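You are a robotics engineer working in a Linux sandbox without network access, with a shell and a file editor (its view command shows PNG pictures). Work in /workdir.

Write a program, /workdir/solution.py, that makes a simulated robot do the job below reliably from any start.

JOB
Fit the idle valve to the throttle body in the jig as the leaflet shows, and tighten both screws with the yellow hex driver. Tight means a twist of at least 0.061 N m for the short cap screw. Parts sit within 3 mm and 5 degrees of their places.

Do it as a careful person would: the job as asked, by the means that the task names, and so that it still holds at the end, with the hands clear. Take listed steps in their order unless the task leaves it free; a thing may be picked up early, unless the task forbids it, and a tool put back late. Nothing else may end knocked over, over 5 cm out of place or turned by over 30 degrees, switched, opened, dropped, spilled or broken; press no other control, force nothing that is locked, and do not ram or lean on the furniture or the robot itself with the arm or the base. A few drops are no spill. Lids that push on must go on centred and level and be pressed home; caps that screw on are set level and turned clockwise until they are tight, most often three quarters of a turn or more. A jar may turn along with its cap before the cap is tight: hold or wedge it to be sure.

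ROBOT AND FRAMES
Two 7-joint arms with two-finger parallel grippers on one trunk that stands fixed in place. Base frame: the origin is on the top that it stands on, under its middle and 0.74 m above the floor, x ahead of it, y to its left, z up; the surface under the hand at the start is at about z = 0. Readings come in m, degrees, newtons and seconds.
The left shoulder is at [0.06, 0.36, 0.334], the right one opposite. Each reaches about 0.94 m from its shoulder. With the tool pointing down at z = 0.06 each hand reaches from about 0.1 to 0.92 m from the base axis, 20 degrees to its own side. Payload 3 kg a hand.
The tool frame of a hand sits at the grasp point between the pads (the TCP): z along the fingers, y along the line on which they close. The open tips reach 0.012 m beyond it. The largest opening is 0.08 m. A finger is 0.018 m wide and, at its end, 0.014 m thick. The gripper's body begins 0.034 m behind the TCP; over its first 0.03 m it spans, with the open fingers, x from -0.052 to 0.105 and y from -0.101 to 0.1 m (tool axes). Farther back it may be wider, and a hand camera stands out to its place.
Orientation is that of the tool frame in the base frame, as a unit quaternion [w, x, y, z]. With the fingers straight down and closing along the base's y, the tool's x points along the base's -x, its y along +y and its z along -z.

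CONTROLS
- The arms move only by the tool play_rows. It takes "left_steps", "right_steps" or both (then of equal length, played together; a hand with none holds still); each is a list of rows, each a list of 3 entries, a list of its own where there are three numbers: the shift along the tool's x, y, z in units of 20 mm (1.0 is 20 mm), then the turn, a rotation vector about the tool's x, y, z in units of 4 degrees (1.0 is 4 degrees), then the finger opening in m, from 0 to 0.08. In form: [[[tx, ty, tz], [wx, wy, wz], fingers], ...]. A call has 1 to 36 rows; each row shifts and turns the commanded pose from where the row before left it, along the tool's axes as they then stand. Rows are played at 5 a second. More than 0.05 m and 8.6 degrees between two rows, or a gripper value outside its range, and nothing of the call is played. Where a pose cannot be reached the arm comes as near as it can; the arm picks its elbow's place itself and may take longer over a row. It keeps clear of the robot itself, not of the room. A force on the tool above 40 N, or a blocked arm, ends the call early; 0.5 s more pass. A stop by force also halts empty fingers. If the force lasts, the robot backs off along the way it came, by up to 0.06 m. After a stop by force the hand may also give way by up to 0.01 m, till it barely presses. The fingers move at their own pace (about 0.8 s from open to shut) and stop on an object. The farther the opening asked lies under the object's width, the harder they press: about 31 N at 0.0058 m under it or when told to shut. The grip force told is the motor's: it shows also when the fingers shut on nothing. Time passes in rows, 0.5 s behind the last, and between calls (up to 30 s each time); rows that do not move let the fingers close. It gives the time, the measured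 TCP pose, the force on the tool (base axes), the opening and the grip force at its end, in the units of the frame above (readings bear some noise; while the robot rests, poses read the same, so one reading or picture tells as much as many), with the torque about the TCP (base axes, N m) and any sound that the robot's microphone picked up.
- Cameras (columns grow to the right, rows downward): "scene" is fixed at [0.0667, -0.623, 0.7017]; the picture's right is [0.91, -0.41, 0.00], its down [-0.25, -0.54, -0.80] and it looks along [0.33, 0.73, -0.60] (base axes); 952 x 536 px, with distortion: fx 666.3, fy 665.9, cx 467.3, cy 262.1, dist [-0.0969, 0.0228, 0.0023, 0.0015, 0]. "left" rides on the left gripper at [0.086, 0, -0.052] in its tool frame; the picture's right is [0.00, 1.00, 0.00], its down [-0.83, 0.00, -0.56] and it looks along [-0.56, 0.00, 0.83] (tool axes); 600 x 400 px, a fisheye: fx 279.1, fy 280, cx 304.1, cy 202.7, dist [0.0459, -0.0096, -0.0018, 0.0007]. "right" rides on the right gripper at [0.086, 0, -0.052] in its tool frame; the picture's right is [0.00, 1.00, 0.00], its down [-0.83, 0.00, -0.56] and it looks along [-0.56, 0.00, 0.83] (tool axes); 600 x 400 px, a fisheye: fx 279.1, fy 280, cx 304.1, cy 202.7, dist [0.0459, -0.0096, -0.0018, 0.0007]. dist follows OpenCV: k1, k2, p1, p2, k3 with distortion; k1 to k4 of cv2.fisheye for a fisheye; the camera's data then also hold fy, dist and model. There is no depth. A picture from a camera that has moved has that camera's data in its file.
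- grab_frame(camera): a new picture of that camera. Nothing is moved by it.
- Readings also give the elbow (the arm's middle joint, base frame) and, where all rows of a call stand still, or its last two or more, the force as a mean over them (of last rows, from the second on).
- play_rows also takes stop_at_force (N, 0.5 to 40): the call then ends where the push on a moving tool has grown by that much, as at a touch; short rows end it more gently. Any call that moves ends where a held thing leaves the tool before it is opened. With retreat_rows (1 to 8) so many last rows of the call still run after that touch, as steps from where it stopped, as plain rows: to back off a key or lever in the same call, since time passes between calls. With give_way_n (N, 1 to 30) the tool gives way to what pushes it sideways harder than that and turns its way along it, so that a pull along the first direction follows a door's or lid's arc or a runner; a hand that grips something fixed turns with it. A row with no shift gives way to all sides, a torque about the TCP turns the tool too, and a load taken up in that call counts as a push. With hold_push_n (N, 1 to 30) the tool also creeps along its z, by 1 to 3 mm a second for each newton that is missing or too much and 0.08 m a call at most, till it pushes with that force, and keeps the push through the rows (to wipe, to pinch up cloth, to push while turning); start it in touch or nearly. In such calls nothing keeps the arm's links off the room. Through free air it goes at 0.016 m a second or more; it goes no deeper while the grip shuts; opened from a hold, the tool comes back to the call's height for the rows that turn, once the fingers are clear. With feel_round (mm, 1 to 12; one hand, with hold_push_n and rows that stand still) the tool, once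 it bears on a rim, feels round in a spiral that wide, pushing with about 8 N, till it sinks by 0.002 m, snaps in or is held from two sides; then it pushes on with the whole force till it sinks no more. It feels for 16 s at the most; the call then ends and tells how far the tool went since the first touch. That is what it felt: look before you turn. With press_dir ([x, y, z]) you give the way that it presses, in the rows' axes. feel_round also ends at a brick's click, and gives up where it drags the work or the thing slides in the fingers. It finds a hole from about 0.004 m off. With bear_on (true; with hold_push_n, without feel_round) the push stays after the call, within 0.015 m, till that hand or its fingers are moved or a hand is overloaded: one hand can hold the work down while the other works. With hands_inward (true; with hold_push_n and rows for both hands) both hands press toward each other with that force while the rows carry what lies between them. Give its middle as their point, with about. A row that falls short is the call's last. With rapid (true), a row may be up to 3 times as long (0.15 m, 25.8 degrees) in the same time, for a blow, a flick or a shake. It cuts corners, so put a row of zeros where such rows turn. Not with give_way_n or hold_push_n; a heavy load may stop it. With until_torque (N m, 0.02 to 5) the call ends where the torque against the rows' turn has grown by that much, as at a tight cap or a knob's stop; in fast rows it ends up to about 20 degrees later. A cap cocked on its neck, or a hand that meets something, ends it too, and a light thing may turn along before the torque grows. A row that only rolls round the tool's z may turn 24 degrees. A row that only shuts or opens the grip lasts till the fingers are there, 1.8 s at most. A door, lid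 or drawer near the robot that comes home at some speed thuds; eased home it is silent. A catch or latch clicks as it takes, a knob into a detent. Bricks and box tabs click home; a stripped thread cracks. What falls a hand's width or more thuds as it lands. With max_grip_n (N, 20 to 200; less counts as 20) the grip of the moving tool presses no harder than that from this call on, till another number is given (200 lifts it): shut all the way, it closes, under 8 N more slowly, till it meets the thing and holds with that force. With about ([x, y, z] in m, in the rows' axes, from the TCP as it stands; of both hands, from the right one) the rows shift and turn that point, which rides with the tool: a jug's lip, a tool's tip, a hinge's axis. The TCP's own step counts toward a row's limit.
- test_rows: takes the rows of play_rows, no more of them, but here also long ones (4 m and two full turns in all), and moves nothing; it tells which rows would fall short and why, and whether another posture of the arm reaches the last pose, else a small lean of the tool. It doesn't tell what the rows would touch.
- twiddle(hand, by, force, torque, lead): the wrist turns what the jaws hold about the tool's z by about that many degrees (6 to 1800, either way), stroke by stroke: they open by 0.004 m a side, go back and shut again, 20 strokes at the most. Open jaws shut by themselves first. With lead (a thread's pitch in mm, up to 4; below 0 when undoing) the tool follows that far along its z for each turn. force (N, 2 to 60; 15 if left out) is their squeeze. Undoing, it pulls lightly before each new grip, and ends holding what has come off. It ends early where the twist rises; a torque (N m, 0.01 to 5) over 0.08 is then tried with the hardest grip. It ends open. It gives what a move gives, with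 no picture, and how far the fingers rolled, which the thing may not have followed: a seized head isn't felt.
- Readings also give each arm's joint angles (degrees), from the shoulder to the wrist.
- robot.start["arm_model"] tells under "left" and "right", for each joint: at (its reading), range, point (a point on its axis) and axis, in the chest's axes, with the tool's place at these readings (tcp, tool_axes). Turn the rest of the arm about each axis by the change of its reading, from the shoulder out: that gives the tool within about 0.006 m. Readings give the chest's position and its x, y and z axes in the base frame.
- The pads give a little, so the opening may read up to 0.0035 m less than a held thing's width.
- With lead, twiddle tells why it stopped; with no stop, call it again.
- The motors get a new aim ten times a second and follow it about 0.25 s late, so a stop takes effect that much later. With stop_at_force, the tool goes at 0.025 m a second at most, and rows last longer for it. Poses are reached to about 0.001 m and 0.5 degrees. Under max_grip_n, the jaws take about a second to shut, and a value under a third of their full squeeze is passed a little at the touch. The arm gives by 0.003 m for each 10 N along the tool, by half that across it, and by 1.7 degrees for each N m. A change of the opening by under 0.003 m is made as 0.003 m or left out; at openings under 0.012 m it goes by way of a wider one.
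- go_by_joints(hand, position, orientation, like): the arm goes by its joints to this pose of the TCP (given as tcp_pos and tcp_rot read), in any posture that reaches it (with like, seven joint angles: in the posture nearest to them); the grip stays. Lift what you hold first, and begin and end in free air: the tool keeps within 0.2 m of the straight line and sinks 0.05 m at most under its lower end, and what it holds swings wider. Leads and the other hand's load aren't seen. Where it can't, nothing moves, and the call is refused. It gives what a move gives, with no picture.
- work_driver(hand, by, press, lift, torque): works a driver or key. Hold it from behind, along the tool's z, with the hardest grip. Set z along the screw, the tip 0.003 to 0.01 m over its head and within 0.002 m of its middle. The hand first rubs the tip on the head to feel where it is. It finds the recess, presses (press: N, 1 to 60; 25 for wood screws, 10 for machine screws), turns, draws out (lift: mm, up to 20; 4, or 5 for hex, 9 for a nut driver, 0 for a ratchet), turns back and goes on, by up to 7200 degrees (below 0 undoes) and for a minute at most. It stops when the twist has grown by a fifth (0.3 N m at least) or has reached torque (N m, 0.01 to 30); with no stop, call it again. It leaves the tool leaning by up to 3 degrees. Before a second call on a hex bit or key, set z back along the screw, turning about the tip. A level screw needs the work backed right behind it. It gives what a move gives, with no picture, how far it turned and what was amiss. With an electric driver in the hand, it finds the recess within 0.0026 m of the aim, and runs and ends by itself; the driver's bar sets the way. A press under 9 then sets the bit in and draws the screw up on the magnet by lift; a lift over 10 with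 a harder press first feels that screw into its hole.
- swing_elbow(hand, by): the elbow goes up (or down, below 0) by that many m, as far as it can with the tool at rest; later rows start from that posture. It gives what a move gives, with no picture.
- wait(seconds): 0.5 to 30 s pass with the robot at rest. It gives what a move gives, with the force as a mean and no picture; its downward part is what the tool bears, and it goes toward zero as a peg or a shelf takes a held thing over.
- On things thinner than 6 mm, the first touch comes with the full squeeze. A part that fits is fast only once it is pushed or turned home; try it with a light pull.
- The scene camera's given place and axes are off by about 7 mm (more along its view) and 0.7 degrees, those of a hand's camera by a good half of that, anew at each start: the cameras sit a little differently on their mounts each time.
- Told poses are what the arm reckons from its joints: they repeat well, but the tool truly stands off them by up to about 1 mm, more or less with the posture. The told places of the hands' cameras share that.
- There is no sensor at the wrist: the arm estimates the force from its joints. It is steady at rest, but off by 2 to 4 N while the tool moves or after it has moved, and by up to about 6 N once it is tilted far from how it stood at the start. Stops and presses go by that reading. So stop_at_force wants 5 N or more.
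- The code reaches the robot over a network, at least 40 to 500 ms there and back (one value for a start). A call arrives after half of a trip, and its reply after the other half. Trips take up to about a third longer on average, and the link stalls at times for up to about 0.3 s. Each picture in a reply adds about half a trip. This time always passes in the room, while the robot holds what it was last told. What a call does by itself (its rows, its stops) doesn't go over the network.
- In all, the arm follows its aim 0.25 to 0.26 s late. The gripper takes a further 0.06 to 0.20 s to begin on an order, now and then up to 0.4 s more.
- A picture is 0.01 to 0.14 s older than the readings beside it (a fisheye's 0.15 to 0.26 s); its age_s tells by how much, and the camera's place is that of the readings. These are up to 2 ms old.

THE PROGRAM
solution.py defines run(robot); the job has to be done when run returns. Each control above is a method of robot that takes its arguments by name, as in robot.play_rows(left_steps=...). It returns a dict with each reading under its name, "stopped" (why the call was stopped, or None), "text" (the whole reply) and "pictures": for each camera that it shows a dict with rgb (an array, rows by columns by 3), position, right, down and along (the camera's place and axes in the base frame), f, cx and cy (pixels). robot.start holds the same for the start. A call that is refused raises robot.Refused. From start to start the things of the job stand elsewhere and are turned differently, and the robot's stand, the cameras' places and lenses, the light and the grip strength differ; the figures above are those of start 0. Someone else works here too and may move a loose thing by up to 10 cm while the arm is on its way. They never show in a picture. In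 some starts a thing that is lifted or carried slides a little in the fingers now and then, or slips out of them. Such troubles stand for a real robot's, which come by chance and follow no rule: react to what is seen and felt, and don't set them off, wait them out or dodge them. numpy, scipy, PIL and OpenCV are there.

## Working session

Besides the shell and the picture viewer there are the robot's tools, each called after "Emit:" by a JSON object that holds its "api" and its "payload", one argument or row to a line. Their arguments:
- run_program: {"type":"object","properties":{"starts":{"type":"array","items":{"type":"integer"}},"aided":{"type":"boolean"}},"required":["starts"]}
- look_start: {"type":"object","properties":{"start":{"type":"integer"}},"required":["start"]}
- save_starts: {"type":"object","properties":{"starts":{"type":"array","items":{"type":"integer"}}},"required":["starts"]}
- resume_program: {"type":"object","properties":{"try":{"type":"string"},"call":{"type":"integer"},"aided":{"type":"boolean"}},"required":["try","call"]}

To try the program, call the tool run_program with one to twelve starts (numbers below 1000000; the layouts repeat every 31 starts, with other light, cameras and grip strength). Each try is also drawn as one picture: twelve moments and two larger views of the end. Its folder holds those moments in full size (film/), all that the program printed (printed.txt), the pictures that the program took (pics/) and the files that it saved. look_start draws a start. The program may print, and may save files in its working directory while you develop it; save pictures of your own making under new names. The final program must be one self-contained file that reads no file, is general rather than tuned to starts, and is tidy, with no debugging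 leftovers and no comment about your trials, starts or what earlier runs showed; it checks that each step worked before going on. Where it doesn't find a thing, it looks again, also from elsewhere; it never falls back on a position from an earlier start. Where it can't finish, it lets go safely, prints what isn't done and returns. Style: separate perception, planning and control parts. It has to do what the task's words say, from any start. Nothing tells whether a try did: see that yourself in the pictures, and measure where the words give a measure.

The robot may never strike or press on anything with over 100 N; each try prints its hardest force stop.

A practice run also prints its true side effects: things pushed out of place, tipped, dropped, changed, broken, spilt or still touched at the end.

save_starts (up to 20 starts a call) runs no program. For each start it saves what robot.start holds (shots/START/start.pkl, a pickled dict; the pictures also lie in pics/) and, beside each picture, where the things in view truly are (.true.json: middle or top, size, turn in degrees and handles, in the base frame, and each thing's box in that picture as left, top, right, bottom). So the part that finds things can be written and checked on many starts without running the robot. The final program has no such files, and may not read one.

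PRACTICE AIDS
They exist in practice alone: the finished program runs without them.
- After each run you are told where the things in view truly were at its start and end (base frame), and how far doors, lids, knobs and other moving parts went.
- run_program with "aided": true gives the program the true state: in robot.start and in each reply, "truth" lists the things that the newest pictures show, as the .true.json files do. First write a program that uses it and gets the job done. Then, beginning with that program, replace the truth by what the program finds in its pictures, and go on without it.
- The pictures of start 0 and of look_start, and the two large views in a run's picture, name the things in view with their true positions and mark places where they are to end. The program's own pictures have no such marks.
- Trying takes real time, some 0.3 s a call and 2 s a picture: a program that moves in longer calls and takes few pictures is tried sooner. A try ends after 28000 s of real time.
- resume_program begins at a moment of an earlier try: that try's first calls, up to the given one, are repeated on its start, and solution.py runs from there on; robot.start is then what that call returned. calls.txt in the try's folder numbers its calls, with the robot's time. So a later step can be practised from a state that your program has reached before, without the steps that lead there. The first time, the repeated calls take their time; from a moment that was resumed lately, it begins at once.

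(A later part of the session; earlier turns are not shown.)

```bash
cd /workdir; cat src/a_geometry.py src/b_models.py
```

```text
"""Fit the idle valve to the throttle body in the jig and tighten both screws.

The order is the leaflet's: slide, stepper motor, retaining plate, two screws, hex driver.

Parts of the program: geometry, models, perception, planning, control, and the job itself.
Lengths are in metres (shapes are drawn in millimetres); poses are 4 x 4 matrices.
"""
import contextlib
import copy
import functools
import itertools
from dataclasses import dataclass, replace

import cv2
import numpy as np
from scipy.optimize import least_squares
from scipy.spatial.transform import Rotation

# ======================================================================================
# Geometry
# ======================================================================================

MM = 0.001
X, Y, Z = np.eye(3)


def unit(vector):
    return vector / np.linalg.norm(vector, axis=-1, keepdims=True)


def heading(degrees):
    """The level unit vector that lies so many degrees to the left of x."""
    return np.array([np.cos(np.radians(degrees)), np.sin(np.radians(degrees)), 0.0])


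def grid(xs, ys, zs):
    return np.stack(np.meshgrid(xs, ys, zs, indexing="ij"), -1).reshape(-1, 3).astype(float)


def frame(axes=np.eye(3), at=(0, 0, 0)):
    pose = np.eye(4)
    pose[:3, :3], pose[:3, 3] = axes, at
    return pose


def shift(vector):
    return frame(at=vector)


def raised(pose, height):
    return shift(height * Z) @ pose


def turn(axis, degrees):
    return twist(np.r_[0, 0, 0, np.radians(degrees) * axis])


def twist(change):
    """The pose made of a shift and a rotation vector, six numbers in all."""
    return frame(cv2.Rodrigues(np.asarray(change[3:], float))[0], change[:3])


def difference(start, end):
    """The six numbers for which start @ twist(numbers) is end."""
    step = inverse(start) @ end
    return np.r_[step[:3, 3], Rotation.from_matrix(step[:3, :3]).as_rotvec()]


def inverse(pose):
    return frame(pose[:3, :3].T, -pose[:3, :3].T @ pose[:3, 3])


def apply(pose, points):
    """Points carried by a pose, or by each of a stack of poses, which may have points of their own."""
    if pose.ndim == 2:
        return points @ pose[:3, :3].T + pose[:3, 3]
    return points @ pose[:, :3, :3].transpose(0, 2, 1) + pose[:, None, :3, 3]


def aligned(axis, at, side=X):
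    """A pose with its z along axis and its x as near to side as can be."""
    axis = unit(axis)
    if abs(axis @ unit(side)) > 0.99:
        side = np.roll(axis, 1) * [1, -1, 1]
    across = unit(np.cross(axis, side))
    return frame(np.column_stack([np.cross(across, axis), across, axis]), at)


def apart(one, other):
    """The distance between the origins of two poses."""
    return np.linalg.norm(one[:3, 3] - other[:3, 3])


def angle(one, other):
    """The angle between two directions, in degrees."""
    return np.degrees(np.arccos(np.clip(unit(one) @ unit(other), -1, 1)))


class Solid:
    """A convex prism: an anticlockwise polygon drawn out along z, and then placed."""

    def __init__(self, polygon, low, high, colour=None, pose=np.eye(4)):
        self.polygon, self.low, self.high = np.asarray(polygon, float), low, high
        self.colour, self.pose = colour, pose
        self.sides = np.roll(self.polygon, -1, 0) - self.polygon
        self.outward = unit(np.column_stack([self.sides[:, 1], -self.sides[:, 0], 0 * self.sides[:, 0]]))
        self.corners = apply(pose, np.vstack([self._level(self.polygon, low), self._level(self.polygon, high)]))
        self.normals = np.vstack([self.outward, -Z, Z]) @ pose[:3, :3].T
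        self.offsets = (self.corners @ self.normals.T).max(0)
        self.bounds = self.corners.min(0), self.corners.max(0)

    @staticmethod
    def _level(points, height):
        return np.column_stack([points, np.full(len(points), height)])

    def _rim(self, spacing):
        """Evenly spread points round the polygon, and the side that each lies on."""
        lengths = np.linalg.norm(self.sides, axis=1)
        ends = np.cumsum(lengths)
        count = max(8, int(ends[-1] / spacing))
        runs = (np.arange(count) + 0.5) * ends[-1] / count
        side = np.searchsorted(ends, runs)
        return self.polygon[side] + self.sides[side] * (1 - (ends[side] - runs) / lengths[side])[:, None], side

    def _heights(self, spacing):
        count = int(round((self.high - self.low) / spacing))
        return self.low + (np.arange(count) + 0.5) * (self.high - self.low) / max(count, 1)

    def edges(self, spacing):
        """Points on the edges, each with its tangent and the normals of the two faces that meet there."""
        rim, side = self._rim(spacing)
        along, same = self._level(unit(self.sides), 0)[side], np.ones((len(rim), 1))
        rows = [(self._level(rim, self.high), along, self.outward[side], same * Z)]
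        if self.high - self.low > 0.1 * MM:
            rows.append((self._level(rim, self.low), along, self.outward[side], same * -Z))
        rows += [(self._level(self.polygon, height), np.tile(Z, (len(self.polygon), 1)), self.outward,
                  np.roll(self.outward, 1, 0)) for height in self._heights(spacing)]
        points, *directions = map(np.vstack, zip(*rows))
        return np.stack([apply(self.pose, points)] + [d @ self.pose[:3, :3].T for d in directions], 1)

    def skin(self, spacing):
        """Points on the faces, each with its normal."""
        rim, side = self._rim(spacing)
        middle = self.polygon.mean(0)
        rings = max(1, int(round(np.linalg.norm(rim - middle, axis=1).min() / spacing)))
        cap = np.vstack([(middle + (rim - middle) * ring / (rings + 0.5))[::int(round(rings / ring))]
                         for ring in range(1, rings + 1)])
        rows = [(self._level(cap, height), np.tile(way, (len(cap), 1)))
                for height, way in ((self.low, -Z), (self.high, Z))]
        rows += [(self._level(rim, height), self.outward[side]) for height in self._heights(spacing)]
        points, normals = map(np.vstack, zip(*rows))
        return np.stack([apply(self.pose, points), normals @ self.pose[:3, :3].T], 1)

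    def shell(self, spacing):
        """Points all over the solid, corners and edges included."""
        smooth = len(self.polygon) > 8
        edges = self.edges(spacing)
        edges = edges[(edges[:, 2] * edges[:, 3]).sum(1) < 0.8]
        return np.vstack([self.skin(spacing)[:, 0], edges[:, 0], self.corners[:0 if smooth else None]])

    def distance(self, points):
        """How far points lie outside (below 0: inside); never more than the true distance."""
        return (points @ self.normals.T - self.offsets).max(-1)

    def hides(self, points, eye):
        """Whether the solid stands between the eye and each point."""
        height = points @ self.normals.T - self.offsets + 0.01 * MM
        slope = (eye - points) @ self.normals.T
        crossing = -height / np.where(np.abs(slope) < 1e-12, 1e-12, slope)
        enters = np.where(slope < 0, crossing, 0).max(1).clip(0)
        leaves = np.where(slope >= 0, crossing, 1).min(1).clip(None, 1)
        return (leaves - enters) * np.linalg.norm(eye - points, axis=1) > 0.01 * MM


def circle(radius, x=0, y=0, corners=32):
    angles = np.arange(corners) * 2 * np.pi / corners
    return np.column_stack([x + radius * np.cos(angles), y + radius * np.sin(angles)]) * MM


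def box(xs, ys, zs, colour=None):
    (x0, x1), (y0, y1) = sorted(xs), sorted(ys)
    return Solid(np.array([[x0, y0], [x1, y0], [x1, y1], [x0, y1]]) * MM, zs[0] * MM, zs[1] * MM, colour)


def rod(radius, span, colour=None, at=(0, 0, 0), axis=Z, corners=32):
    """A cylinder that runs over span along an axis through at."""
    return Solid(circle(radius, corners=corners), span[0] * MM, span[1] * MM, colour, aligned(axis, np.array(at) * MM))


def hole(radius, at, colour="hole", axis=Z):
    """The mouth of a hole, drawn as a thin disc on its face."""
    return rod(radius, (-0.02, 0.04), colour, at, axis)


class Thing:
    """Solids that move together. Edge and skin points are spaced by grain."""

    def __init__(self, name, solids, grain=4 * MM):
        self.name, self.solids, self.grain, self.pose = name, solids, grain, np.eye(4)
        corners = np.vstack([solid.corners for solid in solids])
        self.bounds = corners.min(0), corners.max(0)
        self._samples = {}

    def at(self, pose):
        placed = copy.copy(self)
        placed.pose = pose
        return placed

    @property
    def corners(self):
        return apply(self.pose, np.vstack([solid.corners for solid in self.solids]))

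    @property
    def middle(self):
        return apply(self.pose, np.mean(self.bounds, axis=0))

    def _sampled(self, kind, spacing):
        """The samples of one kind from all solids, and the colour of the solid that each is from."""
        if (kind, spacing) not in self._samples:
            parts = [getattr(solid, kind)(spacing) for solid in self.solids]
            colours = np.repeat([solid.colour or "" for solid in self.solids], [len(part) for part in parts])
            self._samples[kind, spacing] = np.concatenate(parts), colours
        return self._samples[kind, spacing]

    def shell(self, spacing):
        return apply(self.pose, self._sampled("shell", spacing)[0])

    def outline(self, eye):
        """Points and tangents, in its own frame, of the edges of its coloured solids that the eye sees."""
        eye = apply(inverse(self.pose), eye)
        edges, colours = self._sampled("edges", self.grain)
        points, tangents, one, other = edges.transpose(1, 0, 2)
        front = [((eye - points) * normal).sum(1) > 0 for normal in (one, other)]
        crease = front[0] & front[1] & ((one * other).sum(1) < 0.8)
        keep = np.flatnonzero(((front[0] != front[1]) | crease) & (colours != ""))
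        keep = keep[~self._hides(points[keep], eye)]
        return points[keep], tangents[keep]

    def patches(self, eye):
        """Points, in its own frame, on the coloured faces that the eye sees well, and their colours."""
        eye = apply(inverse(self.pose), eye)
        skin, colours = self._sampled("skin", self.grain)
        keep = np.flatnonzero(((unit(eye - skin[:, 0]) * skin[:, 1]).sum(1) > 0.45) & (colours != ""))
        keep = keep[~self._hides(skin[keep, 0], eye)]
        return skin[keep, 0], colours[keep]

    def _hides(self, points, eye):
        hidden = np.zeros(len(points), bool)
        slope = np.where(np.abs(eye - points) < 1e-12, 1e-12, eye - points)

        def crossing(bounds, among):
            ends = [(bound - points[among]) / slope[among] for bound in bounds]
            return among[np.minimum(*ends).max(1).clip(0) < np.maximum(*ends).min(1).clip(None, 1)]

        near = crossing(self.bounds, np.arange(len(points)))
        for solid in self.solids if len(near) else ():
            among = crossing(solid.bounds, near[~hidden[near]])
            hidden[among] = solid.hides(points[among], eye)
        return hidden

    def hides(self, points, eye):
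        back = inverse(self.pose)
        return self._hides(apply(back, points), apply(back, eye))

    def distance(self, points, reach):
        """How far points lie from it; distances beyond reach are given as reach."""
        points = apply(inverse(self.pose), points)
        distances = np.full(len(points), float(reach))

        def within(bounds, among):
            for k in (2, 1, 0):
                among = among[(points[among, k] > bounds[0][k] - reach) & (points[among, k] < bounds[1][k] + reach)]
            return among

        near = within(self.bounds, np.arange(len(points)))
        for solid in self.solids if len(near) else ():
            among = within(solid.bounds, near)
            distances[among] = np.minimum(distances[among], solid.distance(points[among]))
        return distances


# ======================================================================================
# Models: the parts, the fixtures and the hand. Solids with a colour are looked for in
# pictures; those without one are only kept clear of.
# ======================================================================================

def lozenge():
    points = np.vstack([circle(18.5, corners=64), circle(9, 24), circle(9, -24)]).astype(np.float32)
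    return cv2.convexHull(points)[:, 0]


# Each part has its origin at its lower end and its z upward, as it stands when fitted.
SLIDE = Thing("slide", [rod(8, (0, 23.8), "brass"), hole(3, (0, 0, 23.8))], 1.5 * MM)
MOTOR = Thing("motor", [rod(1.6, (0, 8.5), "any"), rod(7.6, (8.5, 14.4), "black"), rod(15.4, (14.4, 18.3), "any"),
                        rod(11.4, (18.3, 41.8), "brass"), rod(9.4, (41.8, 60), "black")], 2 * MM)
PLATE = Thing("plate", [Solid(lozenge(), 0, 4 * MM, "black"), hole(11.8, (0, 0, 4), "any"),
                        hole(2.7, (24, 0, 4), "any"), hole(2.7, (-24, 0, 4), "any")], 2 * MM)
SCREW = Thing("screw", [rod(2.45, (0, 15.8), "steel"), rod(4.1, (15.8, 20.8), "any")], 1.2 * MM)
DRIVER = Thing("driver", [rod(2.1, (0, 66), "black"), rod(8, (66, 78), "any"), rod(12, (78, 85), None, corners=6),
                          rod(15.5, (85, 147), "brass", corners=6), rod(11, (147, 151.9), None, corners=6),
                          hole(8.5, (0, 0, 152), "black")], 3 * MM)

# How a loose part may rest (degrees by which its axis leans), and the colour that gives it away.
RESTS = {"slide": (0, 90, 180), "motor": (0, 99, 180), "plate": (0,), "screw": (84,), "driver": (90,)}
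TELLTALE = {"slide": "brass", "motor": "brass", "plate": "black", "screw": "steel", "driver": "brass"}


@dataclass(frozen=True)
class Neck:
    """A stretch by which a part can be held. Heights are in mm along the part's own z."""
    width: float
    span: tuple
    bare: tuple                         # the pads keep above the first height, and better above the second
    top: float                          # the palm keeps above this height
    spins: range = range(0, 360, 15)    # about its z, which put its y on the line that the pads close on
    leans: range = range(-84, 85, 14)   # of the fingers against its z
    slack: float = 2.8                  # how much less than its width the opening may read


NECKS = {
    "slide": [Neck(16, (0, 23.8), (8, 13), 23.8)],
    "motor": [Neck(18.8, (41.8, 60), (43, 44), 60), Neck(22.8, (18.3, 41.8), (20, 22), 60)],
    "plate": [Neck(37, (0, 4), (-2.5, -2), 42, range(0, 360, 180), range(-12, 13, 6))],
    "screw": [Neck(8.2, (15.8, 20.8), (6, 11), 20.8)],
    "driver": [Neck(31, (90, 145), (86, 87), 152, slack=7)],
}
WORKING_GRIP = Neck(27, (113, 132), (86, 87), 152, range(0, 360, 60), range(1))

# The fixtures are bolted down in one pattern. Its origin lies on the table, under the valve's bore.
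BOSS_TOP, POST_TOP, POST_Y = 101.5, 105.4, 24.1     # mm
PLATE_TOP, STAND_TOP = (POST_TOP + 4) * MM, 50 * MM
STAND = shift(np.array([40, -260, 4]) * MM) @ turn(Z, 90)   # the driver's pose in its stand
JIG = Thing("jig", [
    box((-50.3, 63.7), (-85, 85), (0, 12), "base"),
    *[rod(6.4, (12, 13), "metal", (x, y, 0)) for x in (-41, 56) for y in (-76.2, 76.2)],
    *[rod(5, (13, 18), None, (x, y, 0), corners=8) for x in (-41, 56) for y in (-76.2, 76.2)],
    box((34, 49), (-35, 35), (12, 72), "any"),
    box((27, 34), (-31, 31), (16, 74)),
    rod(24, (-25, 27), None, (0, 0, 46), X, 16), rod(20, (-41, -25), None, (0, 0, 46), X, 16),
    rod(9, (-31, 39), None, (-10, 0, 46), Y, 12), rod(18.5, (39, 47), None, (-10, 0, 46), Y, 16),
    rod(5, (47, 51), None, (-10, 0, 46), Y, 8),
    box((-26, 6), (-44, -30), (34, 58)), box((-40, -26), (-43, -31), (39, 52)),
    rod(16.1, (62, BOSS_TOP), "metal"), hole(8.2, (0, 0, BOSS_TOP)),
    *[rod(6.6, (50, POST_TOP), "metal", (0, y, 0)) for y in (-POST_Y, POST_Y)],
    *[hole(2.45, (0, y, POST_TOP)) for y in (-POST_Y, POST_Y)],
], 2.5 * MM)
HOLDERS = Thing("holders", [
    box((7, 53), (148, 292), (0, 3), "metal"), box((7, 53), (164.5, 275.5), (3, 21), "metal"),
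    hole(8.3, (30, 185, 21)), hole(8.3, (30, 255, 21)),
    box((-94, -46), (152, 248), (0, 3), "metal"),
    box((-90, -50), (181, 186), (3, 14), "metal"), box((-90, -50), (214, 219), (3, 14), "metal"),
    box((-90, -50), (-252, -148), (0, 3), "metal"), box((-90, -50), (-236.5, -163.5), (3, 20), "metal"),
    hole(2.8, (-70, -222, 20)), hole(2.8, (-70, -178, 20)),
    box((20, 60), (-291, -229), (0, 3), "metal"), box((20, 60), (-275, -245), (3, 50), "metal"),
    hole(2.8, (40, -260, 50)),
    *[rod(4.2, (3, 6.5), None, (x, y, 0), corners=8) for x, ys in (
        (30, (156, 284)), (-70, (160, 240, -156, -244)), (40, (-237, -283))) for y in ys],
])

# The leaflet leans back along its x from its lower edge, whose middle is its origin.
LEAFLET = Thing("leaflet", [Solid(np.array(profile) * MM, -half * MM, half * MM, colour, turn(X, 90))
                            for profile, half, colour in (([(0, 0), (3, 0), (152, 265), (149, 265)], 210, "any"),
                                                          ([(1, 0), (193, 0), (153, 264), (150, 264)], 209, None))], 8 * MM)
TABLE = Thing("table", [box((-1500, 1500), (-1500, 1500), (-300, 0))])
MAST = Thing("mast", [rod(50, (0, 1000), corners=12), box((-90, 85), (-50, 50), (0, 30))])
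LOW_AIR = Thing("low air", [box((100, 1000), (-900, 900), (0, 275))])

SIDES = ("left", "right")
CAMERA = aligned(np.array([-0.5627, 0, 0.8266]), (0.086, 0, -0.052), Y)
WIDE_OPEN = 0.08
PAD = np.array([[x, 0, z] for x in (-9, 9) for z in (-7, 12)]) * MM
PALM = Thing("palm", [
    box((-22, 22), (-101, 101), (-60, -34)), box((-32, 32), (-101, 101), (-100, -55)),
    box((-52, -22), (-17, 17), (-85, -42)), box((67, 105), (-15, 15), (-81, -48)),
    box((30, 80), (-10, 10), (-105, -65)), rod(45, (-160, -100), corners=12),
    rod(30, (-147, -103), at=(42, 42, 0), corners=12),
])


@functools.lru_cache(maxsize=None)
def fingers(opening):
    half = max(opening / 2 / MM, 0.01)
    return Thing("fingers", [solid for way in (-1, 1) for solid in (
        box((-9, 9), (way * half, way * (half + 14)), (-7, 12)),
        box((-10.5, 10.5), (way * (half + 4), way * (half + 19)), (-15, -7)),
        box((-10.5, 10.5), (way * (half + 4), way * (half + 26)), (-34, -15)))])


def limb(start, end, radius):
    """A stretch of an arm, with some room to spare at both ends."""
    length = np.linalg.norm(end - start)
    return Solid(circle(radius / MM, corners=12), -0.7 * radius, length + 0.7 * radius, None, aligned(end - start, start))
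```

```bash
cd /workdir; cat src/c_perception.py
```

```text
# ======================================================================================
# Perception
# ======================================================================================

def ramp(values, none, full):
    return np.clip((values - none) / (full - none), 0, 1)


def sample(image, pixels):
    flat = pixels.reshape(-1, pixels.shape[-2], 2).astype(np.float32)
    values = cv2.remap(image, flat, None, cv2.INTER_LINEAR, borderMode=cv2.BORDER_REPLICATE)
    return values.reshape(pixels.shape[:-1] + image.shape[2:])


class View:
    """A hand camera's picture, with its fisheye lens, its pose and what of the robot stands in its way."""

    def __init__(self, picture, side, mount=np.eye(4), screens=()):
        axes = Rotation.from_matrix(np.column_stack([picture[name] for name in ("right", "down", "along")]))
        self.side, self.screens = side, list(screens)
        self.pose = frame(axes.as_matrix(), picture["position"]) @ mount
        self.focal, self.centre = np.array([picture["f"], picture["fy"]]), np.array([picture["cx"], picture["cy"]])
        self.bend = np.r_[picture["dist"][::-1], 1]
        self.image = cv2.GaussianBlur(np.asarray(picture["rgb"], np.float32), (0, 0), 0.6)

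    @property
    def eye(self):
        return self.pose[:3, 3]

    def scale(self, point):
        """The size of a pixel at that point."""
        return np.linalg.norm(point - self.eye) / self.focal[0]

    def project(self, points):
        local = (points - self.eye) @ self.pose[:3, :3]
        aside = np.hypot(local[..., :1], local[..., 1:2]) + 1e-12
        slant = np.arctan2(aside, local[..., 2:])
        stretch = slant * np.polyval(self.bend, np.minimum(slant, 1.4) ** 2) / aside
        return self.centre + self.focal * local[..., :2] * stretch

    def ground(self, pixels, height=0.0):
        """Where the rays through these pixels come down to a height."""
        flat = (pixels - self.centre) / self.focal
        slant = bent = np.linalg.norm(flat, axis=-1, keepdims=True) + 1e-12
        for _ in range(6):
            slant = bent / np.polyval(self.bend, slant ** 2)
        rays = np.concatenate([np.sin(slant) * flat / bent, np.cos(slant)], -1) @ self.pose[:3, :3].T
        return self.eye + rays * (height - self.eye[2]) / np.minimum(rays[..., 2:], -0.02)

    def frames(self, pixels):
        """Whether pixels lie in the useful part of the picture; the palm fills its lowest rows."""
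        rows = pixels[..., 1]
        return (rows > 4) & (rows < 0.88 * len(self.image)) & (np.linalg.norm(pixels - self.centre, axis=-1) < 280)

    def sees(self, points, screens):
        seen = self.frames(self.project(points))
        for screen in self.screens + list(screens):
            seen[seen] = ~screen.hides(points[seen], self.eye)
        return seen

    def outline(self, thing, screens):
        """The points of a thing's outline that are in sight, in its frame, with their pixels and normals."""
        points, tangents = thing.outline(self.eye)
        seen = self.sees(apply(thing.pose, points), screens)
        points, tangents = points[seen], tangents[seen]
        pixels = self.project(apply(thing.pose, points))
        along = self.project(apply(thing.pose, points + 0.1 * MM * tangents)) - pixels
        return points, pixels, unit(along[:, ::-1] * [-1, 1] + 1e-12)

    def edges(self, thing, screens, span):
        """For the points of its outline: the picture's best edge within span pixels, and how clear it is."""
        points, pixels, normals = self.outline(thing, screens)
        if not len(points):
            return points, normals, np.zeros(0), np.zeros(0)
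        steps = np.arange(-span - 1, span + 1.01, 0.5)
        profiles = sample(self.image, pixels[:, None] + steps[:, None] * normals[:, None])
        slopes = np.linalg.norm(profiles[:, 3:] - profiles[:, :-3], axis=2)
        steps = (steps[3:] + steps[:-3]) / 2
        peaks = (slopes[:, 1:-1] >= slopes[:, :-2]) & (slopes[:, 1:-1] > slopes[:, 2:])
        clarity = peaks * slopes[:, 1:-1] / (slopes[:, 1:-1] + 25)
        best = (clarity * np.exp(-0.5 * (steps[1:-1] / span) ** 2)).argmax(1)
        rows = np.arange(len(best))
        before, peak, after = (slopes[rows, best + k] for k in range(3))
        offsets = steps[best + 1] + np.clip(0.25 * (after - before) / (2 * peak - before - after + 1e-6), -0.25, 0.25)
        return points, normals, (pixels * normals).sum(1) + offsets, clarity[rows, best] ** 2

    def blueness(self):
        red, _, blue = cv2.split(cv2.GaussianBlur(self.image, (0, 0), 0.6))
        return (blue - red) / (blue + red + 20)

    def tones(self):
        """For each colour of the models, how well each pixel has it. Black counts against the table's light.

        Steel mirrors the room, so it shows only as something small that differs from its background.
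        """
        red, green, blue = cv2.split(self.image)
        light = self.image.mean(2)
        table = np.median(light[self.blueness > 0.15]) if (self.blueness > 0.15).any() else light.mean()
        brass = ramp((red + green - 2 * blue) / (red + green + 2 * blue + 40), 0.05, 0.16)
        black = ramp(light / table, 0.7, 0.45) * ramp(self.blueness, 0.28, 0.18) * (1 - brass)
        window = 1 + 2 * int(np.clip(12 * MM / self.scale(self.ground(self.centre)), 7, 24))
        around = cv2.medianBlur(self.image.round().astype(np.uint8), window).astype(np.float32)
        differs = np.abs(self.image - around).mean(2) / (around.mean(2) + 15)
        steel = ramp(cv2.morphologyEx(differs, cv2.MORPH_CLOSE, np.ones((3, 3))), 0.06, 0.2) * (1 - brass)
        return {"brass": brass, "black": black, "steel": steel}

    def discount(self, fixtures):
        """Keep the fixtures' own edges, holes and bolts from passing for steel."""
        known = np.zeros(self.image.shape[:2], np.uint8)
        for thing in fixtures:
            points, pixels, normals = self.outline(thing, [other for other in fixtures if other is not thing])
            lengths = 0.6 * thing.grain * self.focal[0] / np.linalg.norm(apply(thing.pose, points) - self.eye, axis=1)
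            along = normals[:, ::-1] * [-1, 1] * lengths[:, None]
            cv2.polylines(known, np.stack([pixels - along, pixels + along], 1).round().astype(np.int32), False, 1, 3)
            for corner in (corner for solid in thing.solids if solid.colour == "metal" and len(solid.polygon) == 4
                           for corner in apply(thing.pose, solid.corners[4:])):
                cv2.circle(known, self.project(corner).round().astype(int), int(5 * MM / self.scale(corner)), 1, -1)
        self.tones["steel"] *= 1 - cv2.morphologyEx(known, cv2.MORPH_CLOSE, np.ones((5, 5)))

    def ridges(self):
        """Each pixel's edge direction, as a doubled angle, with a length from 0 (no edge) to 1."""
        across, down = (cv2.Sobel(self.image, -1, *way, scale=1 / 8) for way in ((1, 0), (0, 1)))
        terms = [(across ** 2 - down ** 2).sum(2), (2 * across * down).sum(2), (across ** 2 + down ** 2).sum(2)]
        cosine, sine, power = (cv2.GaussianBlur(term, (0, 0), 0.7) for term in terms)
        return np.dstack([cosine, sine]) / (power + 3 * np.median(power) + 3)[..., None]


class Slack:
    """Leave for things or views to move, all by one twist in their own frames, by about so many mm and degrees."""

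    def __init__(self, movers, millimetres, degrees):
        self.movers = movers
        self.spread = np.r_[np.ones(3) * millimetres * MM, np.ones(3) * np.radians(degrees)] + 1e-7
        self.total = np.zeros(6)


def adjust(views, things, screens, slacks, spans):
    """Move what has slack till the things' outlines lie on the edges in the pictures."""
    spreads = np.concatenate([slack.spread for slack in slacks])
    for span in spans:
        matches = [(view, thing, *view.edges(thing, [other for other in things + screens if other is not thing], span))
                   for view in views for thing in things]
        for _ in range(3):
            stiffness, pull = np.eye(len(spreads)), -np.concatenate([slack.total for slack in slacks]) / spreads
            for view, thing, points, normals, edges, weights in matches:
                points = apply(thing.pose, points)
                across = (view.project(points + np.vstack([0 * X, X, Y, Z])[:, None] * 1e-5) * normals).sum(2)
                misses, gradients = edges - across[0], (across[1:] - across[0]).T / 1e-5
                jacobian = np.zeros((len(points), len(slacks), 6))
                for (k, slack), (mover, sign) in itertools.product(enumerate(slacks), ((thing, 1), (view, -1))):
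                    if mover in slack.movers:
                        axes, levers = sign * mover.pose[:3, :3], points - mover.pose[:3, 3]
                        jacobian[:, k] = np.hstack([gradients @ axes, np.cross(levers, gradients) @ axes])
                jacobian = jacobian.reshape(len(points), len(spreads)) * spreads
                weighted = jacobian.T * 3 * weights / (1 + (misses / (0.3 * span)) ** 2)
                stiffness += weighted @ jacobian
                pull += weighted @ misses
            for slack, step in zip(slacks, (np.linalg.solve(stiffness, pull) * spreads).reshape(-1, 6)):
                slack.total += step
                for mover in slack.movers:
                    mover.pose = mover.pose @ twist(step)


def wobbles(views, millimetres=0.4):
    """Each view's pose is a little off, by the posture of its arm."""
    return [Slack([view], millimetres, 0.08) for view in views]


def match_footprint(views, things, yaws):
    """The pose at which the footprint of things best fits what covers the blue table, and how well."""
    cell = 4 * MM
    xs, ys = np.arange(-0.1, 1.0, cell), np.arange(-0.9, 0.8, cell)
    spots = grid(xs, ys, [3 * MM]).reshape(len(xs), len(ys), 3)
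    covered = np.full(spots.shape[:2], np.nan, np.float32)
    for view in views:
        seen = view.sees(spots.reshape(-1, 3), []).reshape(covered.shape)
        cover = 2 * ramp(sample(view.blueness, view.project(spots)), 0.2, 0.08) - 1
        covered = np.fmin(covered, np.where(seen, cover, np.nan))
    covered = np.nan_to_num(covered).astype(np.float32)
    half = int(max(np.linalg.norm(thing.corners[:, :2], axis=1).max() for thing in things) / cell) + 5
    steps = np.arange(-half, half + 1) * cell
    stencil = grid(steps, steps, [1.5 * MM])
    best = (-1, None)
    for yaw in yaws:
        distances = np.min([thing.at(turn(Z, yaw)).distance(stencil, 0.02) for thing in things], 0)
        inside, rim = (distances < 0) & (distances > -0.03), (distances > 0) & (distances < 0.02)
        weights = (inside / inside.sum() - rim / rim.sum()).reshape(len(steps), -1).astype(np.float32) / 2
        scores = cv2.filter2D(covered, -1, weights, borderType=cv2.BORDER_CONSTANT)
        scores[(spots[..., 0] < 0.15) | (spots[..., 0] > 0.7) | (np.abs(spots[..., 1]) > 0.5)] = -1
        if scores.max() > best[0]:
            best = (scores.max(), shift(spots.reshape(-1, 3)[scores.argmax()] * [1, 1, 0]) @ turn(Z, yaw))
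    return best


def calibrate(views, fixtures, screens, spans):
    """Fit the fixtures and the two cameras' mounts together. Gives the change of each mount."""
    mounts = {side: Slack([view for view in views if view.side == side], (5, 5, 8), 0.5) for side in SIDES}
    slacks = [Slack(fixtures, (10, 10, 0.3), (0, 0, 3)), *mounts.values()]
    adjust(views, fixtures, screens, slacks, spans)
    adjust(views, fixtures, screens, slacks + wobbles(views), (2.5, 2, 1.5))
    return {side: twist(slack.total) for side, slack in mounts.items()}


def edge_match(view, pixels, normals):
    """Up to 1, how well the picture's edges run through these pixels, across their normals."""
    doubled = np.column_stack([normals[:, 0] ** 2 - normals[:, 1] ** 2, 2 * normals.prod(1)])
    return (sample(view.ridges, pixels) * doubled).sum(-1).mean(-1)


def agreement(views, thing, screens):
    """How well a thing's outline lies on the edges of the pictures that show enough of it."""
    outlines = [(view, *view.outline(thing, screens)[1:]) for view in views]
    return np.mean([edge_match(*outline) for outline in outlines if len(outline[1]) > 30] or [0])


def likeness(thing, views, screens, shifts=np.zeros((1, 3))):
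    """From 0 to 1, how much the pictures look like the thing, in its edges and colours, after each shift."""
    edges, tones, weights = [], [], []
    for view in views:
        points, pixels, normals = view.outline(thing, screens)
        patches, colours = thing.patches(view.eye)
        patches = apply(thing.pose, patches)
        telling = np.isin(colours, list(view.tones))
        seen = view.sees(patches, screens) & telling
        if len(points) < 12 or not seen.any():
            continue
        moves = (view.project(thing.middle + shifts) - view.project(thing.middle))[:, None]
        edges.append(edge_match(view, pixels + moves, normals))
        shares = {colour: sample(view.tones[colour], view.project(patches[seen & (colours == colour)]) + moves).mean(1)
                  for colour in set(colours[seen])}
        counts = [np.sqrt((seen & (colours == colour)).sum()) for colour in shares]
        tones.append(np.average(list(shares.values()), 0, counts))
        weights.append(len(points) * seen.sum() / telling.sum() / view.scale(thing.middle))
    if not weights:
        return np.zeros(len(shifts))
    return np.average(edges, 0, weights).clip(0) * np.average(tones, 0, weights)


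def best_match(guesses, views, screens, shifts, doubts=(0, 0)):
    """The guesses, each after its best shift, the likeliest first. Doubts discount guesses and shifts."""
    scores = np.array([likeness(guess, views, screens, shifts) for guess in guesses])
    scores *= np.exp(-np.add.outer(*np.atleast_1d(*doubts)))
    return [guesses[k].at(shift(shifts[scores[k].argmax()]) @ guesses[k].pose) for k in np.argsort(-scores.max(1))]


def floor_under(points, fixtures):
    """The height of the table, or of the flat top of a fixture, under each point."""
    heights = np.zeros(len(points))
    for thing in fixtures:
        local = apply(inverse(thing.pose), points)
        for solid in thing.solids:
            if solid.colour in ("metal", "base") and len(solid.polygon) == 4:
                over = ((local > solid.bounds[0]) & (local < solid.bounds[1]))[:, :2].all(1)
                heights[over] = np.maximum(heights[over], thing.pose[2, 3] + solid.high)
    return heights


def laid(model, spot, lean, yaw):
    """A part that rests on a spot, with its middle over it."""
    turned = model.at(turn(Z, yaw) @ turn(X, lean))
    return model.at(shift(spot - turned.middle * [1, 1, 0] - turned.corners[:, 2].min() * Z) @ turned.pose)


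def suspects(model, views, fixtures, screens, middle, reach):
    """Spots within reach of middle where a part's telltale colour shows in the pictures, the best first."""
    size = model.bounds[1] - model.bounds[0]
    cell = max(MM, max(reach) / 300)
    xs, ys = (np.arange(centre - half, centre + half, cell) for centre, half in zip(middle, reach))
    spots = grid(xs, ys, [0])
    spots[:, 2] = floor_under(spots, fixtures)
    above = spots + size.min() * 0.6 * Z
    total, weight = np.zeros(len(spots)), np.zeros(len(spots))
    for view in views:
        sharpness = view.sees(above, screens) / ((above - view.eye) ** 2).sum(1)
        tone = sample(view.tones[TELLTALE[model.name]], view.project(above).reshape(len(xs), len(ys), 2))
        total, weight = total + sharpness * tone.ravel(), weight + sharpness
    for thing in fixtures:
        total[thing.hides(spots, thing.middle + 20 * Z)] = 0
    chart = cv2.GaussianBlur((total / (weight + 1e-6)).reshape(len(xs), len(ys)), (0, 0), 0.35 * size[1] / cell)
    window = np.ones((2 * int(0.4 * min(size.max(), 0.04) / cell) + 1,) * 2, np.uint8)
    peaks = np.flatnonzero((chart == cv2.dilate(chart, window)) & (chart > 0.1))
    peaks = peaks[np.argsort(-chart.flat[peaks])]
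    return spots[peaks], chart.flat[peaks]


def settle(thing, views, screens):
    """Fit a resting part's pose to the pictures."""
    upward = np.abs(thing.pose[2, :3]) > 0.7
    slack = Slack([thing], np.where(upward, 0.6, 3), np.where(upward, 8, 1 if upward[2] else 4))
    views = [copy.copy(view) for view in views]
    adjust(views, [thing], screens, [slack, *wobbles(views, 0.25)], (4, 3, 2, 1.5))


def merit(thing, views, screens):
    """The likeness of a resting part. Seams and shadows lose by running on beyond its ends."""
    if abs(min(other.distance(thing.shell(3 * MM), 0.01).min() for other in [TABLE, *screens])) > 2.5 * MM:
        return 0.0
    if any(other.hides(thing.middle[None], thing.middle + Z)[0] for other in screens):
        return 0.0
    along = thing.pose[:3, 2] * [1, 1, 0] * thing.bounds[1][2]
    scores = likeness(thing, views, screens, np.array([0 * along, along, -along]))
    return scores[0] - (scores[1:].max() if abs(thing.pose[2, 2]) < 0.5 else 0)


def examine(model, spot, views, fixtures, screens):
    """The pose near a spot in which a resting part best explains the pictures, and its likeness."""
    size = model.bounds[1] - model.bounds[0]
    probe = spot + size.min() * Z + np.array([X, -X, Y, -Y]) * size.min() / 2
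    views = sorted(views, key=lambda view: view.scale(spot) / (view.sees(probe, screens).mean() + 0.01))[:3]
    reach = 0.3 * size.max() + 2 * MM
    steps = np.arange(-reach, reach, max(1.5 * views[0].scale(spot), reach / 10))
    shifts = grid(steps, steps, [0])
    around = spot + np.array([heading(way) * far for way in range(0, 360, 30) for far in (0.2, 0.35, 0.5)]) * size[0]
    guesses = [laid(model, np.r_[spot[:2], height], lean, yaw)
               for height in {spot[2], floor_under(around, fixtures).max()} for lean in RESTS[model.name]
               for yaw in (range(0, 180, 8) if model is PLATE else range(0, 360, 12) if lean % 180 else [0])]
    guesses = best_match(guesses, views, screens, shifts)[:4]
    for thing in guesses:
        settle(thing, views, screens)
    return max(((merit(thing, views, screens), thing) for thing in guesses), key=lambda guess: guess[0])



def hole_seen(slide, views, screens):
    """Above 0 where the pictures show the slide's hole at its upper end, below 0 at its lower, else 0."""
    length, votes = SLIDE.bounds[1][2], []
    rings = np.array([np.column_stack([circle(radius, corners=12), np.zeros(12)]) for radius in (0.8, 1.6, 2.4, 6)])
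    for view, (height, way) in itertools.product(views, ((length, 1), (0, -1))):
        points = apply(slide.pose, rings + height * Z)
        facing = unit(view.eye - points[0, 0]) @ slide.pose[:3, 2] * way
        if facing > 0.5 and view.scale(points[0, 0]) < 0.9 * MM and view.sees(np.vstack(points), screens).mean() > 0.8:
            light = sample(view.image, view.project(points)).mean(2)
            votes.append(way * np.clip(0.62 - np.percentile(light[:3], 20) / np.median(light[3]), -0.3, 0.3))
    return np.mean(votes) if votes else 0.0



def slide_in_bore(slide, views):
    """Whether the pictures show brass, with a hole in it, where the slide's top belongs."""
    ring = apply(slide.pose, np.column_stack([circle(5.8, corners=24), np.full(24, SLIDE.bounds[1][2])]))
    brass = max(sample(view.tones["brass"], view.project(ring)).mean() for view in views)
    return brass > 0.3 and hole_seen(slide, views, []) > 0


def register(views, fixtures, fitted, screens, loose=()):
    """Bring close views into line with the fixtures, and the fitted parts and loose slacks with the views."""
    slacks = [Slack([part], (0.4, 0.4, 0.2), (0.4, 0.4, 2)) for part in fitted] + list(loose)
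    things = fixtures + [slack.movers[0] for slack in slacks]
    adjust(views, things, screens, slacks + wobbles(views, 0.4 if loose else 0.8), (3, 2, 1.5) if loose else (5, 3, 2))


def find_held(held, tool, views, fixtures, fitted, screens):
    """Where a held part truly is, for it may have slid or swung between the pads, and its likeness."""
    register(views, fixtures, fitted, screens + [held])
    pivot = tool @ shift(8 * MM * Z)
    lever = np.linalg.norm(held.corners - pivot[:3, 3], axis=1).max()
    swings, slides = np.arange(-8, 9), grid(np.arange(-7, 8), (-1, 0, 1), np.arange(-6, 12)) * MM
    guesses = [held.at(pivot @ turn(Y, np.degrees(swing * 1.5 * MM / lever)) @ inverse(pivot) @ held.pose) for swing in swings]
    doubts = np.abs(swings) / 30, np.linalg.norm(slides, axis=1) / 0.04
    held = best_match(guesses, views, fixtures + fitted + screens, slides @ tool[:3, :3].T, doubts)[0]
    register(views, fixtures, fitted, screens, [Slack([held], (1.5, 1, 1.5), (0.7, 2, 1.5))])
    return held, likeness(held, views, fixtures + fitted + screens)[0]


def find_seated(part, rise, views, fixtures, fitted, screens):
    """Where a part truly is that should be in its seat or stuck up to rise above it, and its likeness."""
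    register(views, fixtures, fitted, screens + [part])
    shifts = grid(np.arange(-2, 3) * MM, np.arange(-2, 3) * MM, np.arange(-MM, rise, MM))
    part = best_match([part], views, fixtures + fitted + screens, shifts, (0, np.linalg.norm(shifts, axis=1) / 0.1))[0]
    register(views, fixtures, fitted, screens, [Slack([part], 1.5, 3)])
    return part, likeness(part, views, fixtures + fitted + screens)[0]
```

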